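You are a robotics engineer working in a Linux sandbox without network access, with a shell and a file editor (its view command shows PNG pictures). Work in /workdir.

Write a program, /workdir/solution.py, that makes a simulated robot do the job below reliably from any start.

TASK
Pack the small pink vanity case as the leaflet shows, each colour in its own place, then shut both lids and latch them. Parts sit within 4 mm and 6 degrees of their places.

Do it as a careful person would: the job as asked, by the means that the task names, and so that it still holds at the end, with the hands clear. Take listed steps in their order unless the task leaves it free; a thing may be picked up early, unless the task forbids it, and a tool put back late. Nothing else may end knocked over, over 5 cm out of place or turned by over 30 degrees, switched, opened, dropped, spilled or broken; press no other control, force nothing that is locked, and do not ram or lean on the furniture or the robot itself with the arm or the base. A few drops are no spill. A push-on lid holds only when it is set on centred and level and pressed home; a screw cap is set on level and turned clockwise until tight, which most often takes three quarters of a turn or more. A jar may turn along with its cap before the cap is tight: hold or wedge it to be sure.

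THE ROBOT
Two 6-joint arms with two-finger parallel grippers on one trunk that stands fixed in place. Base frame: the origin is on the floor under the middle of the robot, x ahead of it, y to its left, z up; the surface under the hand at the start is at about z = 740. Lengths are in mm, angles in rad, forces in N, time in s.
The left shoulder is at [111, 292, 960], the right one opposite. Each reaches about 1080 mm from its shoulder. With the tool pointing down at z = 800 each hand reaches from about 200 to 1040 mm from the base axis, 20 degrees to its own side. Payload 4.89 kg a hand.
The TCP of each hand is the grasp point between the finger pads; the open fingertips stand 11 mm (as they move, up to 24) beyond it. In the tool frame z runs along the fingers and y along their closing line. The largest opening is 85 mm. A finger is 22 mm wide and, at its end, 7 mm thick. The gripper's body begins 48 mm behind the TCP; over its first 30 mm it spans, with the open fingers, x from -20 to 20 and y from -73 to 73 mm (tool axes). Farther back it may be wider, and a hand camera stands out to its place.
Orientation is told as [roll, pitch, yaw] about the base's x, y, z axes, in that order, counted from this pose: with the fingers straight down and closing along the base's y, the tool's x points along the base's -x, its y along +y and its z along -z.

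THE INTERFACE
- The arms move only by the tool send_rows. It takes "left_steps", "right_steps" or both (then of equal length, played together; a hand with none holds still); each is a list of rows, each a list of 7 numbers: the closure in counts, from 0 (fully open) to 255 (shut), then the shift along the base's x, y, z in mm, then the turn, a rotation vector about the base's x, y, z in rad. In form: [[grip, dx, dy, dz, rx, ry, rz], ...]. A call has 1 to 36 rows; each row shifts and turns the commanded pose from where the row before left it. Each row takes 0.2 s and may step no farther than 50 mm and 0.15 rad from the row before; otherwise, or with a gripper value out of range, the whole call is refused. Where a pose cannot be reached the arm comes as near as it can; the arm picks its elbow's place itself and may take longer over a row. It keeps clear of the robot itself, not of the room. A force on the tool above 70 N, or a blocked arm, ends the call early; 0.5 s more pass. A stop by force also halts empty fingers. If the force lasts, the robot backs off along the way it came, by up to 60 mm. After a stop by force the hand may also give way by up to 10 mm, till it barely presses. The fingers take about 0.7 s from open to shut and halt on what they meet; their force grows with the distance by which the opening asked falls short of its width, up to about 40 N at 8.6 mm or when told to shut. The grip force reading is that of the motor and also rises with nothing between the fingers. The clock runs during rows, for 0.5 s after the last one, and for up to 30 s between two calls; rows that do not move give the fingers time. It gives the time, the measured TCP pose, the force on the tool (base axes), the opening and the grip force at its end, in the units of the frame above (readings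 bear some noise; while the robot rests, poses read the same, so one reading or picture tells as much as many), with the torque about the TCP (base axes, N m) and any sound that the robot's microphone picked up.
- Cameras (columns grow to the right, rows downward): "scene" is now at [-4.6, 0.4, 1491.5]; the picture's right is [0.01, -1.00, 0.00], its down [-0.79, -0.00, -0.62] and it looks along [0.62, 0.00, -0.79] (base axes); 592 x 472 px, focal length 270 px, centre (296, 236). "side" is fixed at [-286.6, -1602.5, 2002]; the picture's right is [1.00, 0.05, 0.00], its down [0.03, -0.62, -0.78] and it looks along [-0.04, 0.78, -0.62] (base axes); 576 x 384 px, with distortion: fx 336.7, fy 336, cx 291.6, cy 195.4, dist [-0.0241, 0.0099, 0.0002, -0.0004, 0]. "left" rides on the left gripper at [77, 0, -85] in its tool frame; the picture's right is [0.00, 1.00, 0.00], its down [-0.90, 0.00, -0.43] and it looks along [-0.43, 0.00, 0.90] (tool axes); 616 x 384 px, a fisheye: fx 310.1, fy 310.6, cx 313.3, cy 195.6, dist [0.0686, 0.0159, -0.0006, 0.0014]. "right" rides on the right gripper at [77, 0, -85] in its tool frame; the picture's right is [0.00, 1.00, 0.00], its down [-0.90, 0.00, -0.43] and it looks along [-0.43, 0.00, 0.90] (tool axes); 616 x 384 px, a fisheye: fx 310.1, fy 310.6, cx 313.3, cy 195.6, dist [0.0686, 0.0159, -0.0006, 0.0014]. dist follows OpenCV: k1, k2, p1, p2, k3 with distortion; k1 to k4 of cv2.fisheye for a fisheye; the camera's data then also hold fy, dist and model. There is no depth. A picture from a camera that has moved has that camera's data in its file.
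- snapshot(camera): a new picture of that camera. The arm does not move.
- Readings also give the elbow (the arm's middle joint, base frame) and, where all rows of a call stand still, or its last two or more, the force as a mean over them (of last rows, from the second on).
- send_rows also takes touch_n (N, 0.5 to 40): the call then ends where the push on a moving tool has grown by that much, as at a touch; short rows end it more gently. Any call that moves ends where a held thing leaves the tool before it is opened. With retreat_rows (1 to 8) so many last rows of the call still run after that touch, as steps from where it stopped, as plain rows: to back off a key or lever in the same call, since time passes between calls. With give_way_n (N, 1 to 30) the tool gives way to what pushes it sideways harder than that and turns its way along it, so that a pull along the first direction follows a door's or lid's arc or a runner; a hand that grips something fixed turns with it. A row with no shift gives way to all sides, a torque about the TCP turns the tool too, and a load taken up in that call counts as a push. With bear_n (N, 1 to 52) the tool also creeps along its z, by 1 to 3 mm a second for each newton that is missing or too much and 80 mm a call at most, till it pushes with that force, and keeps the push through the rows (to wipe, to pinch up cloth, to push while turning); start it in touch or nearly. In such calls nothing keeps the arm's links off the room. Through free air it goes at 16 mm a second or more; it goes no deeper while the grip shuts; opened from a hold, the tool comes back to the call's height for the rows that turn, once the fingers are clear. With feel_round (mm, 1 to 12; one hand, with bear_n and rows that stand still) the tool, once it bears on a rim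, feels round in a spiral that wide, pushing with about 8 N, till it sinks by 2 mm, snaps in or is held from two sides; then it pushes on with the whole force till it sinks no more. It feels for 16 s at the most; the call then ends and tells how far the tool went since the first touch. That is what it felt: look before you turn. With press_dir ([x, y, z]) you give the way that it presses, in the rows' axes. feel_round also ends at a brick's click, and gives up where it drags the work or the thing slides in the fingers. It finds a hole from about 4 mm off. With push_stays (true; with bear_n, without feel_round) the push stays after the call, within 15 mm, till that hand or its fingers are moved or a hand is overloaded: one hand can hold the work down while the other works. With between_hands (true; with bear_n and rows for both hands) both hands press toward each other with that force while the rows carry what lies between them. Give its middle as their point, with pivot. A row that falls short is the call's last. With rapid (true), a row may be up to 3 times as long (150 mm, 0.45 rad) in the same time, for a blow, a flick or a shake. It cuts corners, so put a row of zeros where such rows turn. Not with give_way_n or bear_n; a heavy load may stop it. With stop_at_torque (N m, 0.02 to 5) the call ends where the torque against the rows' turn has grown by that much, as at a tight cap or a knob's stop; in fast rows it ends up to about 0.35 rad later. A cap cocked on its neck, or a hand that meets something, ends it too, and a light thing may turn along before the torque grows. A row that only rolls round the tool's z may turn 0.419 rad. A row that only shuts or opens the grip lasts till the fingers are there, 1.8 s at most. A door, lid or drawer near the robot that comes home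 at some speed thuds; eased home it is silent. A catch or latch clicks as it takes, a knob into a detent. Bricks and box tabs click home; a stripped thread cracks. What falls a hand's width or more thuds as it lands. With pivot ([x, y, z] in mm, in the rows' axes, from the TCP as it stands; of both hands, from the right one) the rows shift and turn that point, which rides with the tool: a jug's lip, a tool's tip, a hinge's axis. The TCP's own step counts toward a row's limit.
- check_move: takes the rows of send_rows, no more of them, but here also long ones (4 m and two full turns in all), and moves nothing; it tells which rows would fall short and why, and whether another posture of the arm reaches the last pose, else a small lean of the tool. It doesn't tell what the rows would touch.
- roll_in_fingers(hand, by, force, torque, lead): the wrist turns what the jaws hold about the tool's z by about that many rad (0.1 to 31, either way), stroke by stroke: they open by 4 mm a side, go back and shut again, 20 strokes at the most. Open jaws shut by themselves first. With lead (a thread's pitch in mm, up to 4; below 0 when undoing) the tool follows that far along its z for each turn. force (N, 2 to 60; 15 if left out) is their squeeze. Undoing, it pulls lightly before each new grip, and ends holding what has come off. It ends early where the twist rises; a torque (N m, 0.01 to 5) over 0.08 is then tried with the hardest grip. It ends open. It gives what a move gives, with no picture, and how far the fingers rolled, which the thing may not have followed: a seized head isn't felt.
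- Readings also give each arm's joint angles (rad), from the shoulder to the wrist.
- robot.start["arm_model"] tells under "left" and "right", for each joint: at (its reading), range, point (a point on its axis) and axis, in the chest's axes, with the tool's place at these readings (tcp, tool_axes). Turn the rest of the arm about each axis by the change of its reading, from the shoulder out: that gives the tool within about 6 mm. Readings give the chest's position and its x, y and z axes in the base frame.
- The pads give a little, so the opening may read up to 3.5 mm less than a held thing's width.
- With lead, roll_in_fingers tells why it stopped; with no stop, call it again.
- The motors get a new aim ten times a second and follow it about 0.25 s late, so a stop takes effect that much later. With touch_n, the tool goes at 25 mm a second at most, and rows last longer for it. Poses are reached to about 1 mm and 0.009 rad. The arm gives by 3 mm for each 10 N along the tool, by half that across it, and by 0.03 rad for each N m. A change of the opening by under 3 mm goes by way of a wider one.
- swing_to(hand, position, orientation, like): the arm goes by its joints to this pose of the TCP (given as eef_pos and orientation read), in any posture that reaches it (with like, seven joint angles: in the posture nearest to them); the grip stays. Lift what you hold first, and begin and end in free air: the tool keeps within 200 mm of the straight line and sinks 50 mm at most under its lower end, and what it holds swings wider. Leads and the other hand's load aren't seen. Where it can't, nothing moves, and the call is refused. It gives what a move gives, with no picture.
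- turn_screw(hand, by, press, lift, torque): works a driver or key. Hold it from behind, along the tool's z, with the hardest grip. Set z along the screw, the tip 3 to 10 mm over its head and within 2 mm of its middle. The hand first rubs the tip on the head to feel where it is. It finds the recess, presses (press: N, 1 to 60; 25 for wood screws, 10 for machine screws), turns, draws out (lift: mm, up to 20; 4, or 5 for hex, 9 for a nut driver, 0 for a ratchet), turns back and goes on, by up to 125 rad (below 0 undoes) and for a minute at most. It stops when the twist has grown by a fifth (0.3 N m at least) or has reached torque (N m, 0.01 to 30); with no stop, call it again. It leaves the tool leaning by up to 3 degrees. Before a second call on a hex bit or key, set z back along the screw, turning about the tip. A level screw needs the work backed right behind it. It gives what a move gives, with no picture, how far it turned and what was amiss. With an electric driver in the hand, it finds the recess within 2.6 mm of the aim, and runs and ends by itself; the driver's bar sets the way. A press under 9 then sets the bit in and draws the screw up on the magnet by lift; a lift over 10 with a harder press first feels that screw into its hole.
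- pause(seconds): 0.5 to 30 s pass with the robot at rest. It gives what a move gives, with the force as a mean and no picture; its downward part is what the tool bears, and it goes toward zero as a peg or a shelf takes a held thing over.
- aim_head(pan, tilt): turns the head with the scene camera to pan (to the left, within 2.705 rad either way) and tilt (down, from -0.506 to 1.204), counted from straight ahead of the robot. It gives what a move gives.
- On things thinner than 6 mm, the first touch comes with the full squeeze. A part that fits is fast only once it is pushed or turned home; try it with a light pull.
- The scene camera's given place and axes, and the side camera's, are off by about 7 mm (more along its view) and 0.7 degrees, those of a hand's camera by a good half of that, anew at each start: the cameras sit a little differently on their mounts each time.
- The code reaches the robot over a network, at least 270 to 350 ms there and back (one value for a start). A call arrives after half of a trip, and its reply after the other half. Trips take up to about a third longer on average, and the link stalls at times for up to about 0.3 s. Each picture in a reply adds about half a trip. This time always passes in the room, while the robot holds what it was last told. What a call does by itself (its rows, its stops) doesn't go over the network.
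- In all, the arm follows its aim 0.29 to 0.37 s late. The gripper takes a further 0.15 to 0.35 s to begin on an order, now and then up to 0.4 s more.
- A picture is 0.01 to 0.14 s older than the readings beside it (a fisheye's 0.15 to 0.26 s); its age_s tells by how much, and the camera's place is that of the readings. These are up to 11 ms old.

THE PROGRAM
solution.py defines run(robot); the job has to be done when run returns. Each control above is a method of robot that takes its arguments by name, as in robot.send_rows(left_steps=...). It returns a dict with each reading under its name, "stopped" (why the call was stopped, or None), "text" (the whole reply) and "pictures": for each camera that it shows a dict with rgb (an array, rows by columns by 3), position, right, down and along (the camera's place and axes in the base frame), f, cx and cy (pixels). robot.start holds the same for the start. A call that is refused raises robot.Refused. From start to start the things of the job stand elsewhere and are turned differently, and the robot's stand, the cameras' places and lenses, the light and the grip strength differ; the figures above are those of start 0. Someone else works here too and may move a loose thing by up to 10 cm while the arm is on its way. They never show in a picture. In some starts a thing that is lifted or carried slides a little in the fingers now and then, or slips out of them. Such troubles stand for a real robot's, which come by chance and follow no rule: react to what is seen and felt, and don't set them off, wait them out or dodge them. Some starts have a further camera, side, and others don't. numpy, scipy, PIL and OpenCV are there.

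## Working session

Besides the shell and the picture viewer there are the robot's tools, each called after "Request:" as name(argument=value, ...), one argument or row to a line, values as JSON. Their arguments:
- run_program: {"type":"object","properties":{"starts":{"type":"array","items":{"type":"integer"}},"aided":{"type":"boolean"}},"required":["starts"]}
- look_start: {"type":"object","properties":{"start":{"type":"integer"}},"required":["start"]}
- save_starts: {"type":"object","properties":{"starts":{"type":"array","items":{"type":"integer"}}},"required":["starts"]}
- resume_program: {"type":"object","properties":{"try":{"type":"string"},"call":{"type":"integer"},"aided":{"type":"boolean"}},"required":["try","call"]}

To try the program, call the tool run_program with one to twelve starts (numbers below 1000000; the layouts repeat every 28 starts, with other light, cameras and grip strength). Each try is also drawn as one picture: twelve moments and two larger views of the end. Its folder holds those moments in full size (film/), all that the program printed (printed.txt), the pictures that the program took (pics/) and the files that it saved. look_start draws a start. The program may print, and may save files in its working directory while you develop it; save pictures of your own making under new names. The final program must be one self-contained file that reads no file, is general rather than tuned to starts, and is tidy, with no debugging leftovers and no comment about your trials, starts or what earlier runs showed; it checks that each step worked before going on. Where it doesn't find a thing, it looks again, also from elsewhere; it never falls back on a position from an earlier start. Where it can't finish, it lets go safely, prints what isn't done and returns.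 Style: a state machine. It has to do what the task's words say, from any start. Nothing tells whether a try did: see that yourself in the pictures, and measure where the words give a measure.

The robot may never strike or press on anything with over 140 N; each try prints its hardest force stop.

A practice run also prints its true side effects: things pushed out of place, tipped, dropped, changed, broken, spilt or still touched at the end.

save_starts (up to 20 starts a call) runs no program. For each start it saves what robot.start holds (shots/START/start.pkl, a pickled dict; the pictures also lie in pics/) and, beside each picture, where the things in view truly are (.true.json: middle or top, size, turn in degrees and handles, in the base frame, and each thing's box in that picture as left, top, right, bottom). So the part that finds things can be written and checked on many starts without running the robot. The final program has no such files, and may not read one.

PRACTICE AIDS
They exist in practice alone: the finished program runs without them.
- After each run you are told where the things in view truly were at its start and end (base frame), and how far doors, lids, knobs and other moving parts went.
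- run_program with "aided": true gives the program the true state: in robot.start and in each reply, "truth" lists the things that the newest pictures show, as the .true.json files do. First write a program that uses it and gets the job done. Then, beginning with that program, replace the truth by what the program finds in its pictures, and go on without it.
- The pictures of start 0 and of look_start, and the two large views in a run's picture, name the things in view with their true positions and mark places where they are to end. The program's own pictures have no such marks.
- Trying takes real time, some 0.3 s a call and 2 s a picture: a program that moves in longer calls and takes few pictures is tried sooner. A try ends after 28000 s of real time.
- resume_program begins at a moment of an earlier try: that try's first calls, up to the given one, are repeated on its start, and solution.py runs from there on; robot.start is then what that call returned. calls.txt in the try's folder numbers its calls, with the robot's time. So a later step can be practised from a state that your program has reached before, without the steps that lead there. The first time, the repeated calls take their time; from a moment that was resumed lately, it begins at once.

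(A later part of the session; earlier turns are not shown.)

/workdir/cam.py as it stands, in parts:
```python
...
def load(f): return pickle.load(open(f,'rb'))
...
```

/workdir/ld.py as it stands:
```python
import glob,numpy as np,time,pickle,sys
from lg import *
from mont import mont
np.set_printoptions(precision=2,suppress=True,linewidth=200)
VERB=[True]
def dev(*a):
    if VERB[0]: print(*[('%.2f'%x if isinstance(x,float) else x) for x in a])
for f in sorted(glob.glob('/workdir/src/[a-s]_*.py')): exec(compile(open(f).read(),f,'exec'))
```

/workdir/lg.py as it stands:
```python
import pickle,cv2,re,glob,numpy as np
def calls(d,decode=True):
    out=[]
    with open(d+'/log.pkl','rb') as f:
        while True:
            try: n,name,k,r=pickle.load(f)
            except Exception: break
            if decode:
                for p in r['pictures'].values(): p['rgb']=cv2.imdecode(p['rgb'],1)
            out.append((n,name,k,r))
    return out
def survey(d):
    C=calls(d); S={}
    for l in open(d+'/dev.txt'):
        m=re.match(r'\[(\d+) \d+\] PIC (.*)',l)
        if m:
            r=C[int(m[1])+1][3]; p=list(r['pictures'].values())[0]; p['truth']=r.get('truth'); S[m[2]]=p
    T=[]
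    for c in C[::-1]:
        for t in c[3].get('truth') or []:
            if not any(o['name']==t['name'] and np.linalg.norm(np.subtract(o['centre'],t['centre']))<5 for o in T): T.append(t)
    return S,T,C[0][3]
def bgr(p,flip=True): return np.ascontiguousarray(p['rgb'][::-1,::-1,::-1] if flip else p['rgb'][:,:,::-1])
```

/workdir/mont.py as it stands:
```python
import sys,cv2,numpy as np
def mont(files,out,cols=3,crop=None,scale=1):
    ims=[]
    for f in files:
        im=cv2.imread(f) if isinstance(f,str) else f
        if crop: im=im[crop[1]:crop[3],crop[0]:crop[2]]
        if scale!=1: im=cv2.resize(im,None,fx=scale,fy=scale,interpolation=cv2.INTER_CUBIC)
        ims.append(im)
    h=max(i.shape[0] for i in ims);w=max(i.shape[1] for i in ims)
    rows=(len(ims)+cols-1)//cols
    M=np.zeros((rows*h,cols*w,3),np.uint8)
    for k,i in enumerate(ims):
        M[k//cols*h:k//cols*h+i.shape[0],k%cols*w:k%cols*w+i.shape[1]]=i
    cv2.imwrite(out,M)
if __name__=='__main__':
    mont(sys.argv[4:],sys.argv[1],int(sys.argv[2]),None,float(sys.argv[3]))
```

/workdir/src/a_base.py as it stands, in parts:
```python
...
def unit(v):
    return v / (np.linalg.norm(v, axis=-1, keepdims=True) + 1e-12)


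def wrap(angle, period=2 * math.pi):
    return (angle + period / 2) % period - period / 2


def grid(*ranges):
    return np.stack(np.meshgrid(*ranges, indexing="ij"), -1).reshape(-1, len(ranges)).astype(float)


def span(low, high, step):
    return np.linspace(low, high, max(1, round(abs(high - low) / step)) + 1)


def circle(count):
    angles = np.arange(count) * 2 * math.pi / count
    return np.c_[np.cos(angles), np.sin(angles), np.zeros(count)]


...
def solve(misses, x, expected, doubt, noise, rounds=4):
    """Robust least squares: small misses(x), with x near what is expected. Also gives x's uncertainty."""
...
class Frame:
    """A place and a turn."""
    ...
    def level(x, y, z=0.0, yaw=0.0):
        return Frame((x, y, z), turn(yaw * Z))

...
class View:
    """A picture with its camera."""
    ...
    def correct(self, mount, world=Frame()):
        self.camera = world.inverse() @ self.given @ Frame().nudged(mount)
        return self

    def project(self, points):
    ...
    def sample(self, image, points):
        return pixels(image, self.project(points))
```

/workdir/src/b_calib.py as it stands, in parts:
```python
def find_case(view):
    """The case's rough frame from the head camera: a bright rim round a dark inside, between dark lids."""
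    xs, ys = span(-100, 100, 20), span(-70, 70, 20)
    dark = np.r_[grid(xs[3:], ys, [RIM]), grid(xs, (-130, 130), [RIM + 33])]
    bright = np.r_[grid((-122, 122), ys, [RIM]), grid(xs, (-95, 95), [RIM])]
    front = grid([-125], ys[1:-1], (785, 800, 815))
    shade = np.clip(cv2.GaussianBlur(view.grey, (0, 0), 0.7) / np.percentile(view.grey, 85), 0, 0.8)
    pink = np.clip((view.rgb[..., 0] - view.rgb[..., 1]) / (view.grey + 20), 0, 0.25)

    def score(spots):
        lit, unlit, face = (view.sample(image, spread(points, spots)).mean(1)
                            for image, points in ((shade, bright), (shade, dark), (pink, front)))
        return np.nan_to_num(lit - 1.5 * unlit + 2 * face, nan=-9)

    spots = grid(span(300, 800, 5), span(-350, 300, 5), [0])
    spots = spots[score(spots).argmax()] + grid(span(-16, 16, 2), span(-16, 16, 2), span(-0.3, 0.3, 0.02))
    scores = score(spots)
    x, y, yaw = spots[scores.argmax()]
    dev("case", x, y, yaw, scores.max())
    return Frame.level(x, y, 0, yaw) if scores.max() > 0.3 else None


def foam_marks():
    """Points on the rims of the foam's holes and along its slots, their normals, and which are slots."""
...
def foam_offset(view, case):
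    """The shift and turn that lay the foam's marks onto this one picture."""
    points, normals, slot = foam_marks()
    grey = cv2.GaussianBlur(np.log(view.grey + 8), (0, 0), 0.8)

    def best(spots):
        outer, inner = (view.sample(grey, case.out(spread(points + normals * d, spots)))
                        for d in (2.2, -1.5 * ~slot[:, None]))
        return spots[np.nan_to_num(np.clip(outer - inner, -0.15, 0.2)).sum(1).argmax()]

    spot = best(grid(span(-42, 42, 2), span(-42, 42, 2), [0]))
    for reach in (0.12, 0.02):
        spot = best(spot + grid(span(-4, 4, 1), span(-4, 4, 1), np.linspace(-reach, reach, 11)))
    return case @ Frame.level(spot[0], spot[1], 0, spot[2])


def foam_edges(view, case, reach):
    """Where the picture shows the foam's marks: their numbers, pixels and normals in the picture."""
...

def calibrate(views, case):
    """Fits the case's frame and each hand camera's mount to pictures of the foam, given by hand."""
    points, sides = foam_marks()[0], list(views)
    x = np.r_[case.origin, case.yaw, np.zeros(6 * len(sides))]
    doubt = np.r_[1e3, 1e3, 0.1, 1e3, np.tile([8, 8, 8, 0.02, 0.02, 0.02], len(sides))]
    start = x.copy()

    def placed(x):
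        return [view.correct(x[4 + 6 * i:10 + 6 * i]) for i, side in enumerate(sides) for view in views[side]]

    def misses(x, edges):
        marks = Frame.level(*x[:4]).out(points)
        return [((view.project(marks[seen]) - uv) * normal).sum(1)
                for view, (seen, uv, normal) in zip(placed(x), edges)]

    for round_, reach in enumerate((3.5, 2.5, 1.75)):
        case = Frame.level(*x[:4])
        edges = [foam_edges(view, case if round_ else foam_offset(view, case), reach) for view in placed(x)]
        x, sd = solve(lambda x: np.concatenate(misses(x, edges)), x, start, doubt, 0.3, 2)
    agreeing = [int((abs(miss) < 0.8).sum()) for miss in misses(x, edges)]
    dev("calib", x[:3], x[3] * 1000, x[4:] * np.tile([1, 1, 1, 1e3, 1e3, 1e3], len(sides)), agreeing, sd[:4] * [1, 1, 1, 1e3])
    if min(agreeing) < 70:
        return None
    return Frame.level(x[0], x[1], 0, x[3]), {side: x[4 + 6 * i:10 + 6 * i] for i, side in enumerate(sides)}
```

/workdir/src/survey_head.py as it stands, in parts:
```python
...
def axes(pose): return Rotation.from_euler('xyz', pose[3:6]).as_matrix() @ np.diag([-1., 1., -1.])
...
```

```bash
cd /workdir; export OMP_NUM_THREADS=1 OPENBLAS_NUM_THREADS=1; cat > tc2.py <<'E'
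from ld import *
cal=pickle.load(open('cal.pkl','rb'))
P=foam_marks()[0]
for s in range(28,40):
    S,T,st=survey(f'runs/014_start{s}')
    o,yaw,M=cal[s]; case=Frame.level(*o,yaw); true=np.round(o/50-[.66,.1,0])*50+[33,5,0]
    for h in M:
        V=[View(S[f'cal{h[0].upper()}{i}']).correct(M[h]) for i in range(4)]
        E=[foam_edges(v,case,2) for v in V]
        def mis(v,e,c,m): return ((v.correct(m).project(Frame.level(*c).out(P[e[0]]))-e[1])*e[2]).sum(1)
        x,sd=solve(lambda x:np.concatenate([mis(v,e,[*x[:3],0],x[3:]) for v,e in zip(V,E)]),np.r_[true,M[h]],np.r_[true,np.zeros(6)],np.r_[9,9,.01,8,8,8,.02,.02,.02],.3,3)
        out=[]
        for v,e in zip(V,E):
            y,_=solve(lambda c:mis(v,e,c,x[3:]),np.r_[x[:3],0],np.r_[x[:3],0],np.ones(4)*9,.3,2); out.append(np.round((y-np.r_[x[:3],0])*[1,1,1,1e3],1))
        print(s,h[0],x[:2]-true[:2],x[3:]*[1,1,1,1e3,1e3,1e3],'|',*out)
E
timeout 500 python tc2.py | sed 's/  */ /g'
```

```text
28 r [ 0.04 -0.3 ] [-2.39 -0.44 -4.85 -6.56 3.72 -6.41] | [-0.1 -0. -0.3 -0.6] [ 0. -0. 0.5 0.1] [ 0. -0. 0. -0.2] [-0. 0.1 -0.2 0.7]
28 l [-0.3 -0.78] [ 1.63 4.91 -1.93 -11.04 15.06 4.69] | [ 0. 0. -0.2 1. ] [ 0. -0.1 0. -0.3] [-0. 0. 0.1 -0.1] [-0. 0. -0.2 -0.1]
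29 r [0.36 0.02] [ 7.11 0.23 -2.95 -3.27 10.58 -2.96] | [-0. -0. -0.2 -0.5] [-0. 0.1 0.3 0.1] [ 0. 0. 0. -0.2] [-0. -0. -0.3 0.8]
29 l [0.69 0.53] [-0.84 -1.04 -1.63 -1.17 3.12 7.14] | [-0. -0.1 -0.3 0.6] [ 0. 0.1 0. -0.4] [-0. 0. 0.1 0.1] [ 0. -0. -0.1 -0.1]
30 r [-0.19 -0.4 ] [-2.26 -0.27 -2.78 -8.07 6.18 -0.64] | [ 0. 0.1 -0.3 -0.6] [-0. 0. -0. 0.3] [0. 0. 0.1 0. ] [-0. -0.1 -0. 0.4]
30 l [ 0.08 -0.69] [-0.08 2.21 2.4 1.67 -3.04 1.61] | [ 0. -0.1 -0.2 0.3] [-0.1 -0.1 -0.1 -0.3] [-0. 0. 0.2 0.2] [ 0. 0.1 -0.5 -0.3]
31 r [-0.07 -0.09] [-3.98 0.9 7.38 4.09 4.54 1.22] | [-0.1 -0.2 -0.1 0.2] [0.1 0. 0.4 0.2] [ 0. 0. -0. -0.4] [-0.1 0.1 -0.1 0.3]
31 l [0.07 0.34] [-0.52 -2.42 9.33 -5.28 10.69 0.2 ] | [-0. 0.2 0.1 1.3] [ 0.1 -0.1 -0.2 -0.5] [ 0. 0. 0.2 -0.2] [-0.1 -0. -0.6 0. ]
32 r [-0.13 -0.65] [-1.95 -1.13 -4.17 -4.78 5.19 0.73] | [-0. 0. -0.5 -0.4] [0.1 0. 0.2 0.7] [ 0. 0. 0.1 -0.4] [-0.1 0. -0. 0.7]
32 l [ 0.33 -1.04] [-0.34 -2.87 0.47 -2.53 -0.31 -6.25] | [-0. 0.2 0.4 1.4] [-0. -0.1 0.1 -0. ] [ 0. 0. 0. -0.3] [-0. 0. -0.7 -0.3]
33 r [-0.19 0.59] [-0.34 3.67 7.74 -4.33 -8.28 -1.64] | [-0.1 -0. -0.5 -1.3] [ 0.1 0. -0.2 0.3] [-0. -0. 0.2 0.1] [-0.1 0.1 -0.3 0.7]
33 l [-0.14 -0.18] [ -1.75 -3.38 2.69 -12.16 -0.68 -1.69] | [ 0.1 0. -0.3 0.3] [-0.1 -0.2 0.2 -0.3] [ 0. -0. 0.1 0.1] [-0. 0.1 -0.2 -0.4]
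34 r [ 0.16 -0.11] [-2.46 0.46 5.38 -7.78 1.97 -3.6 ] | [ 0. 0.1 -0.5 -0.2] [-0. 0.1 0.2 0.6] [ 0. 0. 0.2 -0.1] [-0. -0.1 -0.2 -0.2]
34 l [ 0.38 -0.93] [-0.07 1.64 -0.7 -1.51 1.23 2.14] | [-0.1 0.3 0.1 0.3] [ 0.2 -0.1 -0. -0.3] [0. 0. 0.1 0.2] [-0.1 -0.1 -0.6 -0.1]
35 r [ 0.01 -0.19] [-2.12 0.47 -5.96 -9.23 -0.9 -4.34] | [ 0. 0.1 -0.3 -1.4] [ 0. 0. -0.3 0.5] [-0. 0. 0.2 0.2] [ 0. -0.1 -0.1 0.3]
35 l [-0.16 0.69] [-1.74 1.97 -1.48 -2.16 1.17 2.09] | [ 0.1 0. -0.3 0.7] [-0. -0.1 0.2 -0.6] [-0. -0. 0.1 0.3] [-0. 0.1 -0.3 -0.5]
36 r [0.06 0.2 ] [-0.84 1.82 -3.89 -7.87 4.12 -3.22] | [-0.1 -0.2 -0.4 -1. ] [0.1 0.1 0.4 0.1] [ 0. -0. 0. 0.3] [-0.1 0.1 0.1 -0.1]
36 l [-0.32 0.57] [ 2.66 -0.39 -7.98 -4.95 3.74 -7.05] | [ 0.1 -0.1 -0.4 -0.1] [-0. -0.1 -0.2 -0.6] [-0. -0. 0.1 0.3] [-0. 0.1 0.1 -0.1]
37 r [-0.59 0.27] [-4.12 -3.87 -7.26 -7.3 3.88 3.57] | [-0.1 -0.1 0.3 -0.7] [-0. -0.1 0.2 0.4] [ 0. 0. -0.1 -0.3] [-0. 0.1 -0.3 1. ]
37 l [0.19 0.52] [ 2.55 -4.44 5.2 -3.14 -0.01 -3.12] | [-0. 0.2 -0. 1.3] [ 0.1 -0.1 -0.4 -0.4] [ 0. 0. 0.1 -0.1] [-0.1 -0. -0.3 -0.4]
38 r [ 0.23 -0.63] [-2.46 -2.28 0.85 -5.3 -0.64 1.25] | [ 0. 0. -0.4 -0.3] [-0.1 0.1 0.2 0.2] [ 0. 0. 0.1 -0.1] [-0. -0.1 -0.3 0.3]
38 l [0.26 0.09] [-4.62 0.42 11.1 -3.8 -0.87 4.22] | [ 0. -0. 0.2 0.9] [-0.1 -0. -0.1 0.5] [ 0. 0. 0.1 -0.7] [ 0. 0. -0.5 0.1]
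39 r [ 0.01 -0.59] [-2.75 1.75 -9.85 -6.65 13.62 3.62] | [ 0.1 0.1 -0.2 -0.5] [-0.1 -0. 0.1 0.4] [ 0. 0. -0. -0.2] [ 0. -0.1 0.1 0.5]
39 l [-0.1 0.24] [-0.52 -0.36 2.94 -7.52 6.58 -1.5 ] | [0. 0.1 0.2 1.2] [-0.1 -0.1 -0.1 -0.4] [ 0. 0. 0.1 -0.4] [-0. 0.1 -0.6 -0.1]
```

```bash
cd /workdir; export OMP_NUM_THREADS=1 OPENBLAS_NUM_THREADS=1; python - <<'E'
s=open('src/b_calib.py').read()
i=s.index('def calibrate')
s=s[:i]+'''def calibrate(views, case):
    """Fits the case's frame and the camera's mount to one hand's pictures of the foam."""
    points = foam_marks()[0]
    x = expected = np.r_[case.origin, case.yaw, np.zeros(6)]
    doubt = np.array([50, 50, 0.05, 1, 1.5, 1.5, 1.5, 2e-3, 2e-3, 7e-4])

    def misses(x):
        marks = Frame.level(*x[:4]).out(points)
        return [((view.correct(x[4:]).project(marks[seen]) - uv) * normal).sum(1)
                for view, (seen, uv, normal) in zip(views, edges)]

    for reach in (3.5, 2.5, 1.75):
        case = Frame.level(*x[:4])
        edges = [foam_edges(view.correct(x[4:]), case if reach < 3 else foam_offset(view, case), reach)
                 for view in views]
        x, sd = solve(lambda x: np.concatenate(misses(x)), x, expected, doubt, 0.3, 2)
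    agreeing = [int((abs(miss) < 0.8).sum()) for miss in misses(x)]
    dev("calib", x[:3], x[3] * 1000, x[4:] * [1, 1, 1, 1e3, 1e3, 1e3], agreeing, sd[3] * 1e3)
    return (Frame.level(x[0], x[1], 0, x[3]), x[4:]) if min(agreeing) > 120 else None

'''
s=s.replace("grid(span(300, 800, 5), span(-350, 300, 5), [0])","grid(span(300, 800, 8), span(-350, 300, 8), [0])")
s=s.replace("grid(span(-16, 16, 2), span(-16, 16, 2), span(-0.3, 0.3, 0.02))","grid(span(-15, 15, 3), span(-15, 15, 3), span(-0.3, 0.3, 0.03))")
s=s.replace("best(grid(span(-42, 42, 2), span(-42, 42, 2), [0]))","best(grid(span(-45, 45, 2.5), span(-45, 45, 2.5), [0]))")
s=s.replace("span(-4, 4, 1), span(-4, 4, 1), np.linspace(-reach, reach, 11)","span(-3, 3, 1), span(-3, 3, 1), np.linspace(-reach, reach, 9)").replace("(0.12, 0.02)","(0.1, 0.025)")
open('src/b_calib.py','w').write(s)
E
cat > tc.py <<'E'
from ld import *
out={}
for s in range(28,40):
    S,T,st=survey(f'runs/014_start{s}'); t=time.time()
    c=find_case(View(S['scene'])); t1=time.time()-t; out[s]={}
    for h in('right','left'):
        f,m=calibrate([View(S[f'cal{h[0].upper()}{i}']) for i in range(4)],c); out[s][h]=(f.origin,f.yaw,m)
    print(s,t1,time.time()-t)
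pickle.dump(out,open('cal0.pkl','wb'))
E
timeout 500 python tc.py | cut -c1-150 | head -24
cat > tc2.py <<'E'
from ld import *
cal=pickle.load(open('cal0.pkl','rb'))
P=foam_marks()[0];out={}
for s in range(28,40):
    S,T,st=survey(f'runs/014_start{s}');out[s]={}
    for h,(o,yaw,m) in cal[s].items():
        V=[View(S[f'cal{h[0].upper()}{i}']).correct(m) for i in range(4)]
        E=[foam_edges(v,Frame.level(*o,yaw),2) for v in V]
        def mis(v,e,c,m): return ((v.correct(m).project(Frame.level(*c).out(P[e[0]]))-e[1])*e[2]).sum(1)
        x,sd=solve(lambda x:np.concatenate([mis(v,e,[*x[:3],0],x[3:]) for v,e in zip(V,E)]),np.r_[o,m],np.r_[o,np.zeros(6)],np.r_[9,9,.01,8,8,8,.02,.02,.02],.3,3)
        out[s][h]=(np.r_[x[:2],0],0,x[3:])
pickle.dump(out,open('cal.pkl','wb'))
E
python tc2.py
cat >> ld.py <<'E'
def data(s):
    S,T,st=survey(f'runs/014_start{s}'); cal=pickle.load(open('/workdir/cal.pkl','rb'))[s]; V={}
    for k,p in S.items():
        if k=='scene': continue
        o,yaw,m=cal['right' if k.startswith(('tray','calR','leaf')) else 'left']
        V[k]=View(p).correct(m,Frame.level(*o,yaw))
    true=np.round(o/50-[.66,.1,0])*50+[33,5,0]
    for t in T: t['c']=np.array(t['centre'])-true
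    return V,T,S,true
def section(v,o,ex,ey,ur,vr,s=6,step=10,gam=1):
    us=np.arange(ur[0],ur[1],np.sign(ur[1]-ur[0])/s);vs=np.arange(vr[0],vr[1],np.sign(vr[1]-vr[0])/s)
    im=np.nan_to_num(v.sample(v.rgb,o+us[None,:,None]*ex+vs[:,None,None]*ey)); im=(255*(im/255)**gam).astype(np.uint8)[:,:,::-1].copy();ov=im.copy()
    for u in range(int(min(ur)//step*step),int(max(ur))+1,step):
        k=int((u-ur[0])*s*np.sign(ur[1]-ur[0]));cv2.line(ov,(k,0),(k,9999),(255,100,0));cv2.putText(im,str(u),(k-8,12),0,.35,(0,0,255))
    for u in range(int(min(vr)//step*step),int(max(vr))+1,step):
        k=int((u-vr[0])*s*np.sign(vr[1]-vr[0]));cv2.line(ov,(0,k),(9999,k),(255,100,0));cv2.putText(im,str(u),(0,k+4),0,.35,(0,0,255))
    return cv2.addWeighted(im,.7,ov,.3,0)
E
cat > t1.py <<'E'
from ld import *
ims=[]
for s in range(28,40):
    V,T,S,true=data(s)
    for k,v in V.items():
        if k.startswith('close') and float(k.split(',')[-1][:-1])<760 and 'cotton' not in k:
            t=min(T,key=lambda t:np.linalg.norm(np.array(t['centre'])-eval(k[k.index('['):])));print(s,t)
            best=None
            for sg in (0,90):
                a=np.radians(t['yaw']+sg);d=np.array([np.cos(a),np.sin(a),0]);e=unit(np.cross(d,v.camera.origin-t['c']))
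                ims.append(section(v,t['c'],e,d,(-25,25),(45,-45),6,5 if 0 else 10))
mont(ims,'v/a.png',6)
E
python t1.py
```

```text
case 509.68 -37.04 0.03 0.78213835
calib [533.07 -45.3   -0.03] -6.65 [-2.27 -0.34 -4.8  -6.21  2.74  0.19] [240, 251, 247, 260] 0.73
calib [532.71 -45.78  -0.02] 4.59 [  1.67   4.99  -1.93 -10.7   15.45   0.12] [249, 256, 256, 256] 0.72
28 0.2877383232116699 3.84352970123291
case 474.42 -45.06 0.03 0.78469944
calib [483.38 -44.97  -0.04] -3.42 [ 7.21  0.32 -2.89 -3.06  9.92  0.29] [256, 258, 256, 264] 0.72
calib [483.71 -44.45   0.  ] 6.85 [-0.86 -1.   -1.62 -1.12  3.84  0.24] [238, 252, 254, 257] 0.73
29 0.255474328994751 4.3469624519348145
case 559.00 -106.26 0.00 0.797466
calib [582.81 -95.39  -0.03] -0.47 [-2.17 -0.19 -2.74 -7.74  5.88 -0.21] [251, 256, 256, 261] 0.72
calib [583.09 -95.68  -0.  ] 1.67 [-0.12  2.19  2.41  1.58 -2.75 -0.02] [249, 258, 248, 257] 0.72
30 0.21459746360778809 3.995549201965332
case 577.19 -32.01 0.00 0.8110018
calib [582.93 -45.09  -0.06] 0.58 [-3.94  0.91  7.42  4.14  4.46  0.63] [254, 258, 256, 263] 0.72
calib [583.09 -44.66  -0.05] 0.45 [-0.46 -2.37  9.35 -5.1  10.49 -0.24] [251, 258, 257, 254] 0.72
31 0.23301339149475098 4.332407236099243
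case 417.97 -37.04 0.00 0.7949576
calib [432.86 -45.63  -0.04] 0.59 [-1.9  -1.07 -4.13 -4.53  5.08  0.12] [253, 254, 247, 258] 0.73
calib [433.32 -46.05  -0.02] -5.91 [-0.25 -2.86  0.5  -2.45 -1.12 -0.43] [253, 257, 262, 256] 0.72
32 0.25164294242858887 4.3188323974609375
case 522.81 -139.33 0.00 0.801808
calib [ 532.82 -144.42   -0.02] -1.73 [-0.37  3.7   7.76 -4.21 -8.38  0.16] [246, 253, 259, 261] 0.72
calib [ 532.85 -145.19   -0.05] -1.89 [ -1.73  -3.28   2.74 -11.7   -0.92   0.13] [251, 255, 256, 254] 0.72
33 0.2514064311981201 4.4172444343566895
28 {'name': 'skin tint', 'centre': [496.0, 460.0, 758.0], 'size': [36.0, 36.0, 73.0], 'yaw': 179.0, 'tilt': 90, 'foot_top_z': [735.0, 782.0], 'c': array([-37., 505., 758.])}
29 {'name': 'matte lip colour', 'centre': [699.0, 346.0, 751.0], 'size': [22.0, 22.0, 72.0], 'yaw': 91.0, 'tilt': 90, 'foot_top_z': [738.0, 764.0], 'c': array([216., 391., 751.])}
33 {'name': 'matte lip colour', 'centre': [694.0, 354.0, 751.0], 'size': [22.0, 22.0, 72.0], 'yaw': -1.0, 'tilt': 90, 'foot_top_z': [736.0, 766.0], 'c': array([161., 499., 751.])}
37 {'name': 'skin tint', 'centre': [716.0, 361.0, 758.0], 'size': [36.0, 36.0, 73.0], 'yaw': 84.0, 'tilt': 90, 'foot_top_z': [733.0, 783.0], 'c': array([233., 356., 758.])}
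38 {'name': 'matte lip colour', 'centre': [440.0, 391.0, 751.0], 'size': [22.0, 22.0, 72.0], 'yaw': 180.0, 'tilt': 90, 'foot_top_z': [736.0, 766.0], 'c': array([-143.,  486.,  751.])}
39 {'name': 'nail lacquer', 'centre': [587.0, 467.0, 754.0], 'size': [29.0, 29.0, 72.0], 'yaw': -1.0, 'tilt': 90, 'foot_top_z': [736.0, 772.0], 'c': array([  4., 512., 754.])}
```

View /workdir/v/a.png

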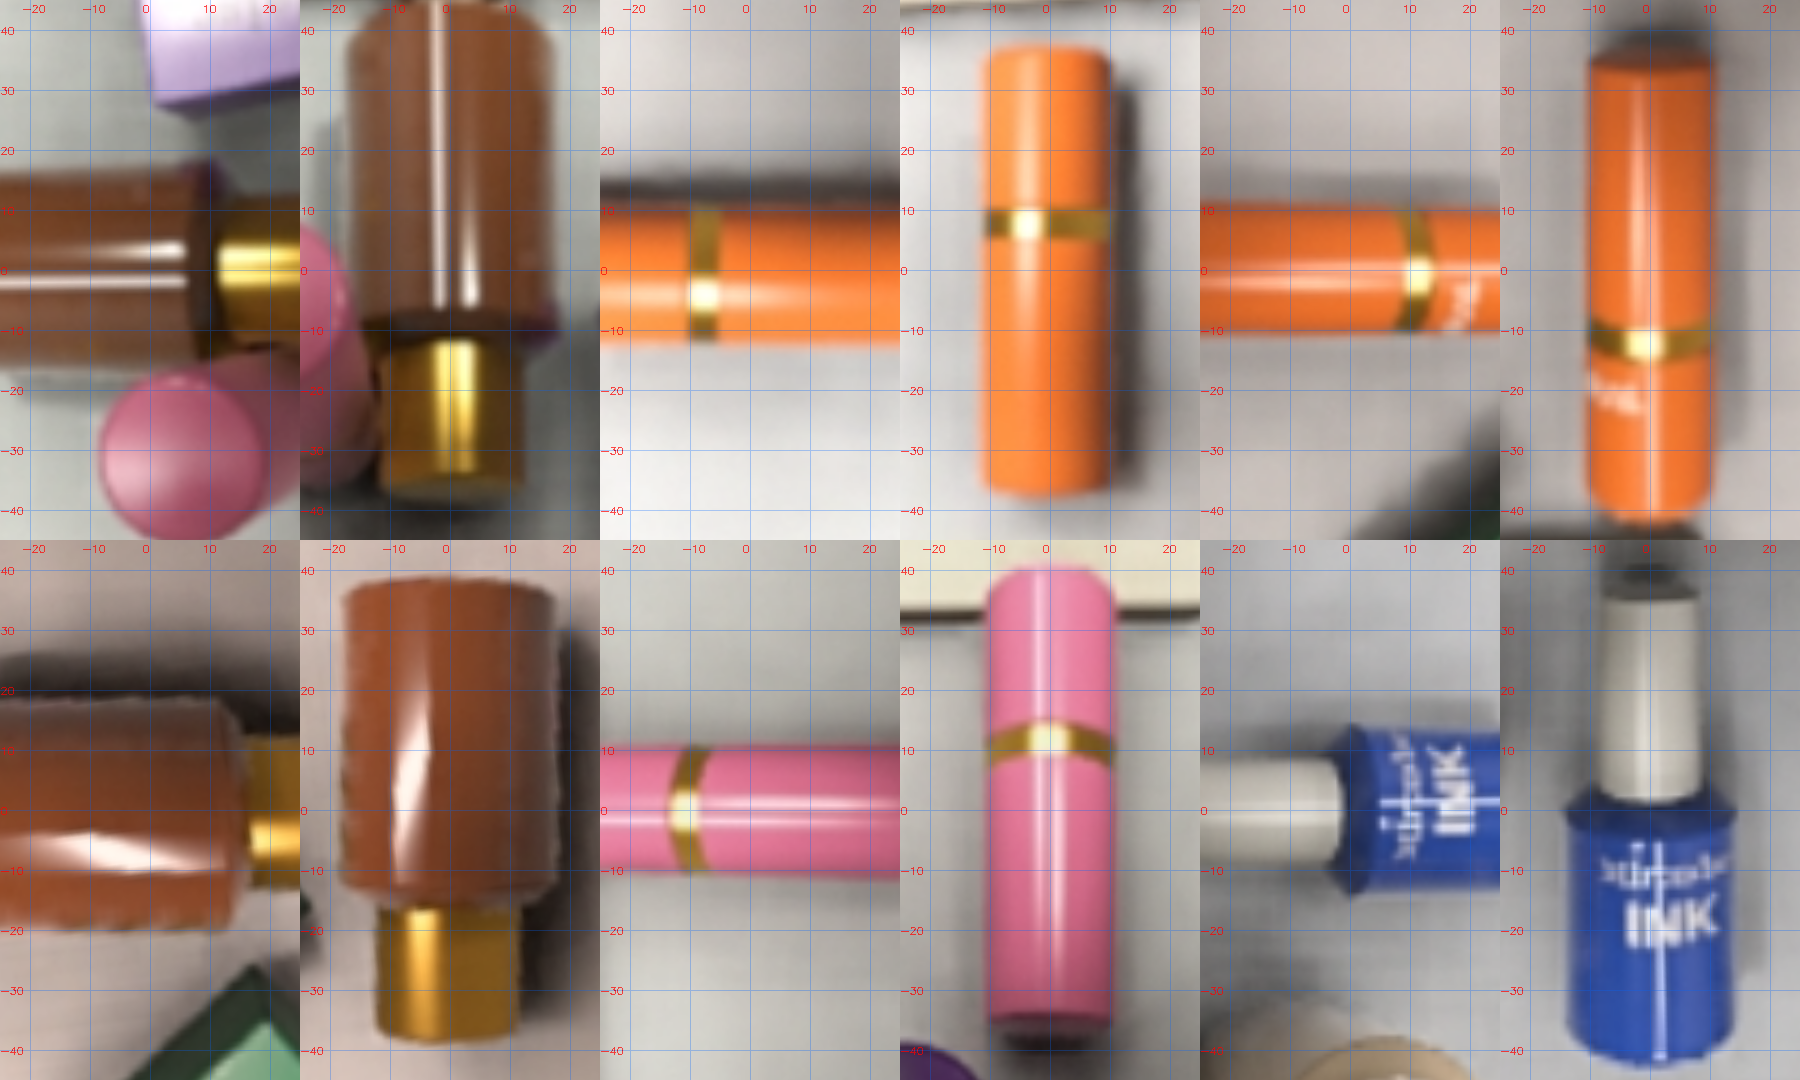

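```bash
cd /workdir; export OMP_NUM_THREADS=1 OPENBLAS_NUM_THREADS=1; cat > t2b.py <<'E'
from ld import *
def rings(*pr): return np.concatenate([circle(16)*r+z*Z for z,r in pr])
def block(l,w,z0,z1): return grid((-l/2,l/2),(-w/2,w/2),(z0,z1))
R={}
def hsv(c): return cv2.cvtColor(np.float32(c).reshape(-1,1,3),cv2.COLOR_RGB2HSV).reshape(-1,3)
for s in range(28,40):
    V,T,S,true=data(s)
    fo=np.nanmedian(np.concatenate([V[f'calL{i}'].sample(V[f'calL{i}'].rgb,np.r_[grid((-25,25),span(-60,60,5),[FOAM]),grid((55,-55),span(-60,60,5),[FOAM])]) for i in range(4)]),0)
    gain=fo.mean()/fo
    vs=[v for k,v in V.items() if k.startswith(('item','close'))]
    for v in vs: v.n=v.rgb*gain/np.percentile(v.grey,80)
    def col(P,N=None):
        o=[]
        for v in vs:
            c=v.sample(v.n,P); ok=np.isfinite(c[:,0])
            if N is not None: ok&=(unit(v.camera.origin-P)*N).sum(1)>.25
            if ok.sum()>=3:
                m=np.median(c[ok],0)
                if m.max()>.27: o.append(m)
        return hsv(np.array(o).reshape(-1,3)) if o else np.zeros((0,3))
    tb=np.median(col(grid(span(200,330,20),span(330,500,20),[740])),0);mt=np.median(col(grid(span(-100,100,20),span(250,400,20),[746])),0)
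    print(s,fo,'table',tb,'mat',mt,[int(np.percentile(v.grey,80)) for v in vs])
    U=circle(16)
    for t in T:
        c=t['c'];n=t['name']
        if t['tilt']>45 or 'tray' in n or 'divider' in n: continue
        b=c-36*Z
        if 'lip' in n:
            h=col(b+U*10.5+55*Z,U);H=np.median((h[:,0]+90)%360-90);k='purple' if H<-50 or H>200 else 'pink' if H<-14 else 'red' if H<8 else 'orange'
            R.setdefault('lip '+k,[]).append(np.r_[h,col(b+U*10.5+12*Z,U)]);R.setdefault('lip top '+k,[]).append(col(b+U*7+72*Z));R.setdefault('band',[]).append(col(b+U*10.5+27.5*Z,U))
        elif 'nail' in n:
            h=col(b+U*14+22*Z,U);H=np.median(h[:,0]);k='yellow' if H<100 else 'teal' if H<200 else 'blue'
            R.setdefault('nail '+k,[]).append(h);R.setdefault('cap',[]).append(col(b+U*8+58*Z,U));R.setdefault('cap top',[]).append(col(b+U*4+72*Z))
        elif 'tint' in n:
            h=col(b+U*17.5+28*Z,U);k='dark' if np.median(h[:,2])<.62 else 'light'
            R.setdefault('tint '+k,[]).append(h);R.setdefault('gold',[]).append(col(b+U*12+62*Z,U));R.setdefault('gold top',[]).append(col(b+U*8+73*Z))
        else:
            F=Frame.level(*c,np.radians(t['yaw']));l=t['size'][1]/2-4
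            R.setdefault(n,[]).append(col(F.out(grid((-22,22),span(-l,l,8),[10]))))
            for sg in(1,-1):R.setdefault(n+' side',[]).append(col(F.out(grid([26*sg],span(-l,l,8),[2])),F.axes[:,0]*sg))
for k in sorted(R):
    h=np.concatenate(R[k]);m=np.median((h[:,0]+90)%360-90);h[:,0]=m+wrap(h[:,0]-m,360)
    print('%-22s'%k,len(h),*[np.percentile(h[:,i],[2,10,50,90,98]).round(2 if i else 0) for i in range(3)])
E
python t2b.py | sed 's/  */ /g'
```

```text
28 [80.74 80.67 80.37] table [94.83 0.04 0.99] mat [46.33 0.15 1.13] [201, 190, 196, 161, 201, 206, 198, 203, 201]Traceback (most recent call last):
  File "/workdir/t2b.py", line 26, in <module>
    if t['tilt']>45 or 'tray' in n or 'divider' in n: continue
       ~^^^^^^^^
KeyError: 'tilt'
```

```bash
cd /workdir; export OMP_NUM_THREADS=1 OPENBLAS_NUM_THREADS=1; python -c "
from lg import *
for s in (28,32,35):
  S,T,st=survey(f'runs/014_start{s}')
  for t in T:
    if 'tilt' not in t: print(s,t)
"; sed -i "s/            if not any(o\['name'\]/            if 'tilt' in t and not any(o['name']/" lg.py; python t2b.py | sed 's/  */ /g'
```

```text
28 {'name': 'vanity case plain lid', 'centre': [533.0, 99.0, 853.0], 'handles': [[533.0, 141.0, 888.0]], 'moves': 'turns', 'axis': [-1.0, 0.0, 0.0], 'pivot': [533.0, 52.0, 843.0], 'now': 135.0, 'shut_open': [0.0, 135.0]}
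32 {'name': 'vanity case plain lid', 'centre': [433.0, 99.0, 853.0], 'handles': [[433.0, 141.0, 888.0]], 'moves': 'turns', 'axis': [-1.0, 0.0, 0.0], 'pivot': [433.0, 52.0, 843.0], 'now': 135.0, 'shut_open': [0.0, 135.0]}
32 {'name': 'vanity case handle lid', 'centre': [433.0, -190.0, 853.0], 'handles': [[433.0, -231.0, 888.0]], 'moves': 'turns', 'axis': [1.0, 0.0, 0.0], 'pivot': [433.0, -142.0, 843.0], 'now': 135.0, 'shut_open': [0.0, 135.0]}
32 {'name': 'vanity case rear latch', 'centre': [508.0, -231.0, 841.0], 'handles': [[508.0, -235.0, 815.0]], 'moves': 'turns', 'axis': [1.0, 0.0, 0.0], 'pivot': [508.0, -225.0, 866.0], 'now': 120.0, 'shut_open': [0.0, 120.0]}
32 {'name': 'vanity case front latch', 'centre': [358.0, -231.0, 841.0], 'handles': [[358.0, -235.0, 815.0]], 'moves': 'turns', 'axis': [1.0, 0.0, 0.0], 'pivot': [358.0, -225.0, 866.0], 'now': 120.0, 'shut_open': [0.0, 120.0]}
28 [80.74 80.67 80.37] table [94.83 0.04 0.99] mat [46.33 0.15 1.13] [201, 190, 196, 161, 201, 206, 198, 203, 201]
29 [99.37 96.63 98.78] table [74.12 0.04 0.96] mat [64.04 0.14 1.04] [248, 237, 247, 210, 229, 244, 230, 228, 246, 229]
30 [91.48 85.83 89.83] table [80.57 0.05 0.98] mat [57.73 0.12 1.09] [248, 242, 188, 193, 227, 235, 232, 221, 218]
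31 [74.8 68.39 63.85] table [124.58 0.04 0.94] mat [50.04 0.14 1.08] [164, 188, 180, 136, 172, 168, 191, 170, 196]
32 [85.37 82.54 83.3 ] table [91.42 0.04 0.94] mat [50.71 0.17 1.1 ] [197, 195, 195, 141, 173, 216, 203, 204, 195]
33 [82. 77.67 78.72] table [88.12 0.04 0.94] mat [45.39 0.15 1.1 ] [203, 196, 171, 148, 184, 190, 197, 192, 186, 199]
34 [112.02 101.17 96.21] table [161.99 0.05 1. ] mat [193.17 0.12 1.08] [253, 247, 240, 216, 240, 249, 249, 242, 239]
35 [83.6 79.73 79.77] table [94.72 0.04 0.94] mat [52.62 0.14 1.12] [195, 192, 196, 157, 195, 203, 205, 201, 198]
36 [84.69 83. 88.16] table [92.04 0.04 1.03] mat [51.05 0.13 1.11] [235, 206, 222, 165, 217, 221, 228, 216, 217]
37 [88.36 77.88 76.59] table [98.93 0.04 0.97] mat [48.7 0.19 1.04] [200, 199, 186, 146, 191, 223, 190, 199, 183]
38 [86.52 84.94 84.92] table [85.56 0.04 0.94] mat [51.02 0.2 1.08] [220, 219, 212, 161, 197, 204, 216, 192, 217, 208]
39 [74.31 72.65 75.51] table [86.31 0.04 0.96] mat [42.34 0.2 1.04] [191, 185, 188, 135, 172, 199, 206, 184, 201, 212]
band 236 [ 5. 17. 29. 36. 42.] [0.11 0.3 0.55 0.65 0.69] [0.43 0.67 0.84 0.97 1.08]
brow palette 89 [-118. -91. -87. -54. 53.] [0.03 0.1 0.32 0.34 0.36] [0.31 0.56 1.07 1.17 1.25]
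brow palette side 50 [-221. -89. -71. -45. 75.] [0.01 0.15 0.24 0.32 0.35] [0.29 0.32 0.44 0.59 0.74]
cap 182 [24. 41. 47. 57. 66.] [0.06 0.09 0.14 0.18 0.2 ] [0.53 0.69 0.83 0.96 1.05]
cap top 198 [ 46. 55. 91. 172. 229.] [0.01 0.03 0.06 0.1 0.14] [0.43 0.95 1.17 1.34 1.49]
cotton pad box 98 [ 49. 62. 98. 165. 201.] [0. 0.03 0.06 0.1 0.14] [0.91 1.05 1.18 1.32 1.41]
cotton pad box side 49 [ 0. 39. 48. 65. 87.] [0.07 0.08 0.13 0.22 0.24] [0.41 0.49 0.63 0.77 0.83]
gold 125 [33. 36. 39. 41. 42.] [0.23 0.65 0.71 0.75 0.78] [0.51 0.59 0.83 0.95 1.09]
gold top 136 [ 38. 39. 42. 77. 112.] [0.07 0.14 0.69 0.74 0.77] [0.5 0.57 0.88 1.23 1.33]
hoop earring box 95 [ 47. 48. 55. 79. 100.] [0.12 0.26 0.46 0.57 0.59] [0.69 1. 1.14 1.28 1.39]
hoop earring box side 52 [ 35. 38. 43. 47. 101.] [0.01 0.47 0.57 0.61 0.65] [0.28 0.48 0.62 0.75 0.86]
lip orange 109 [11. 18. 20. 22. 50.] [0.1 0.54 0.68 0.74 0.77] [0.31 0.56 0.76 0.95 1.04]
lip pink 6 [-15. -15. -13. 5. 15.] [0.43 0.44 0.47 0.56 0.6 ] [0.54 0.56 0.71 0.87 0.87]
lip purple 97 [-84. -82. -73. -57. -29.] [0.15 0.23 0.36 0.47 0.49] [0.31 0.34 0.44 0.59 0.68]
lip red 253 [-15. -10. 0. 8. 42.] [0.11 0.38 0.49 0.66 0.7 ] [0.44 0.5 0.66 0.86 1. ]
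lip top orange 54 [21. 23. 26. 29. 40.] [0.28 0.54 0.69 0.79 0.82] [0.46 0.96 1.17 1.27 1.37]
lip top pink 5 [-18. -18. -16. -15. -14.] [0.46 0.46 0.49 0.5 0.5 ] [0.84 0.86 1.05 1.2 1.24]
lip top purple 54 [-85. -83. -81. -80. -77.] [0.24 0.35 0.54 0.57 0.58] [0.44 0.62 0.86 1.05 1.18]
lip top red 134 [-48. -26. -4. -2. 51.] [0.08 0.24 0.47 0.79 0.81] [0.41 0.93 1.09 1.26 1.39]
nail blue 60 [223. 226. 232. 343. 391.] [0.03 0.04 0.23 0.44 0.47] [0.35 0.49 0.57 0.68 0.96]
nail teal 69 [ 83. 118. 155. 168. 170.] [0.07 0.15 0.25 0.4 0.49] [0.46 0.5 0.59 0.69 0.88]
nail yellow 59 [ 40. 41. 43. 46. 127.] [0.02 0.36 0.47 0.61 0.62] [0.3 0.64 0.77 0.92 1.04]
small vanity case 17 [-26. 55. 93. 206. 251.] [0. 0. 0.01 0.01 0.03] [0.34 0.39 0.42 0.54 0.56]
small vanity case side 15 [ 9. 40. 168. 227. 237.] [0. 0. 0.02 0.05 0.06] [0.33 0.44 0.46 0.85 0.9 ]
tint dark 54 [21. 24. 30. 36. 45.] [0.03 0.14 0.31 0.4 0.43] [0.3 0.46 0.58 0.65 0.89]
tint light 75 [27. 35. 39. 42. 44.] [0.16 0.18 0.27 0.32 0.36] [0.58 0.62 0.8 0.98 1.08]
vanity case leaflet 2 [43. 45. 54. 63. 65.] [0.06 0.06 0.07 0.07 0.07] [0.92 0.93 0.99 1.05 1.06]
vanity case leaflet side 1 [63. 63. 63. 63. 63.] [0.07 0.07 0.07 0.07 0.07] [1.08 1.08 1.08 1.08 1.08]
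wispy lash box 86 [136. 141. 144. 146. 147.] [0.28 0.43 0.53 0.6 0.63] [0.43 0.53 0.66 0.81 0.9 ]
wispy lash box side 33 [113. 123. 137. 144. 144.] [0.23 0.25 0.34 0.44 0.46] [0.29 0.31 0.38 0.46 0.51]
```

```bash
cd /workdir; export OMP_NUM_THREADS=1 OPENBLAS_NUM_THREADS=1; python -c "
from lg import *
for s in range(28,40):
  S,T,st=survey(f'runs/014_start{s}')
  for t in T:
    if 'vanity' in t['name']: print(s,t)
print(set(t['name'] for s in range(28,40) for c in calls(f'runs/014_start{s}',False) for t in c[3].get('truth') or []))
"
python -c "
from lg import *
from mont import mont
ims=[]
for s in range(28,40):
    S,T,st=survey(f'runs/014_start{s}')
    ims.append(bgr(S['item1']))
mont(ims,'v/a.png',3)
"
```

```text
28 {'name': 'small vanity case', 'centre': [533.0, -45.0, 794.0], 'size': [190.0, 250.0, 97.0], 'yaw': -90.0, 'tilt': 0, 'foot_top_z': [746.0, 843.0]}
31 {'name': 'small vanity case', 'centre': [583.0, -45.0, 794.0], 'size': [190.0, 250.0, 97.0], 'yaw': -90.0, 'tilt': 0, 'foot_top_z': [746.0, 843.0]}
32 {'name': 'small vanity case', 'centre': [433.0, -45.0, 794.0], 'size': [190.0, 250.0, 97.0], 'yaw': -90.0, 'tilt': 0, 'foot_top_z': [746.0, 843.0]}
32 {'name': 'vanity case leaflet', 'centre': [750.0, -134.0, 873.0], 'size': [420.0, 193.0, 265.0], 'yaw': -87.0, 'tilt': 0, 'foot_top_z': [740.0, 1005.0]}
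36 {'name': 'small vanity case', 'centre': [583.0, -45.0, 794.0], 'size': [190.0, 250.0, 97.0], 'yaw': -90.0, 'tilt': 0, 'foot_top_z': [746.0, 843.0]}
{'matte lip colour', 'hoop earring box', 'small vanity case', 'wispy lash box', 'vanity case rear latch', 'vanity case leaflet', 'case divider', 'vanity case plain lid', 'nail lacquer', 'vanity case front latch', 'vanity case handle lid', 'small lift-out tray', 'cotton pad box', 'skin tint', 'brow palette'}
```

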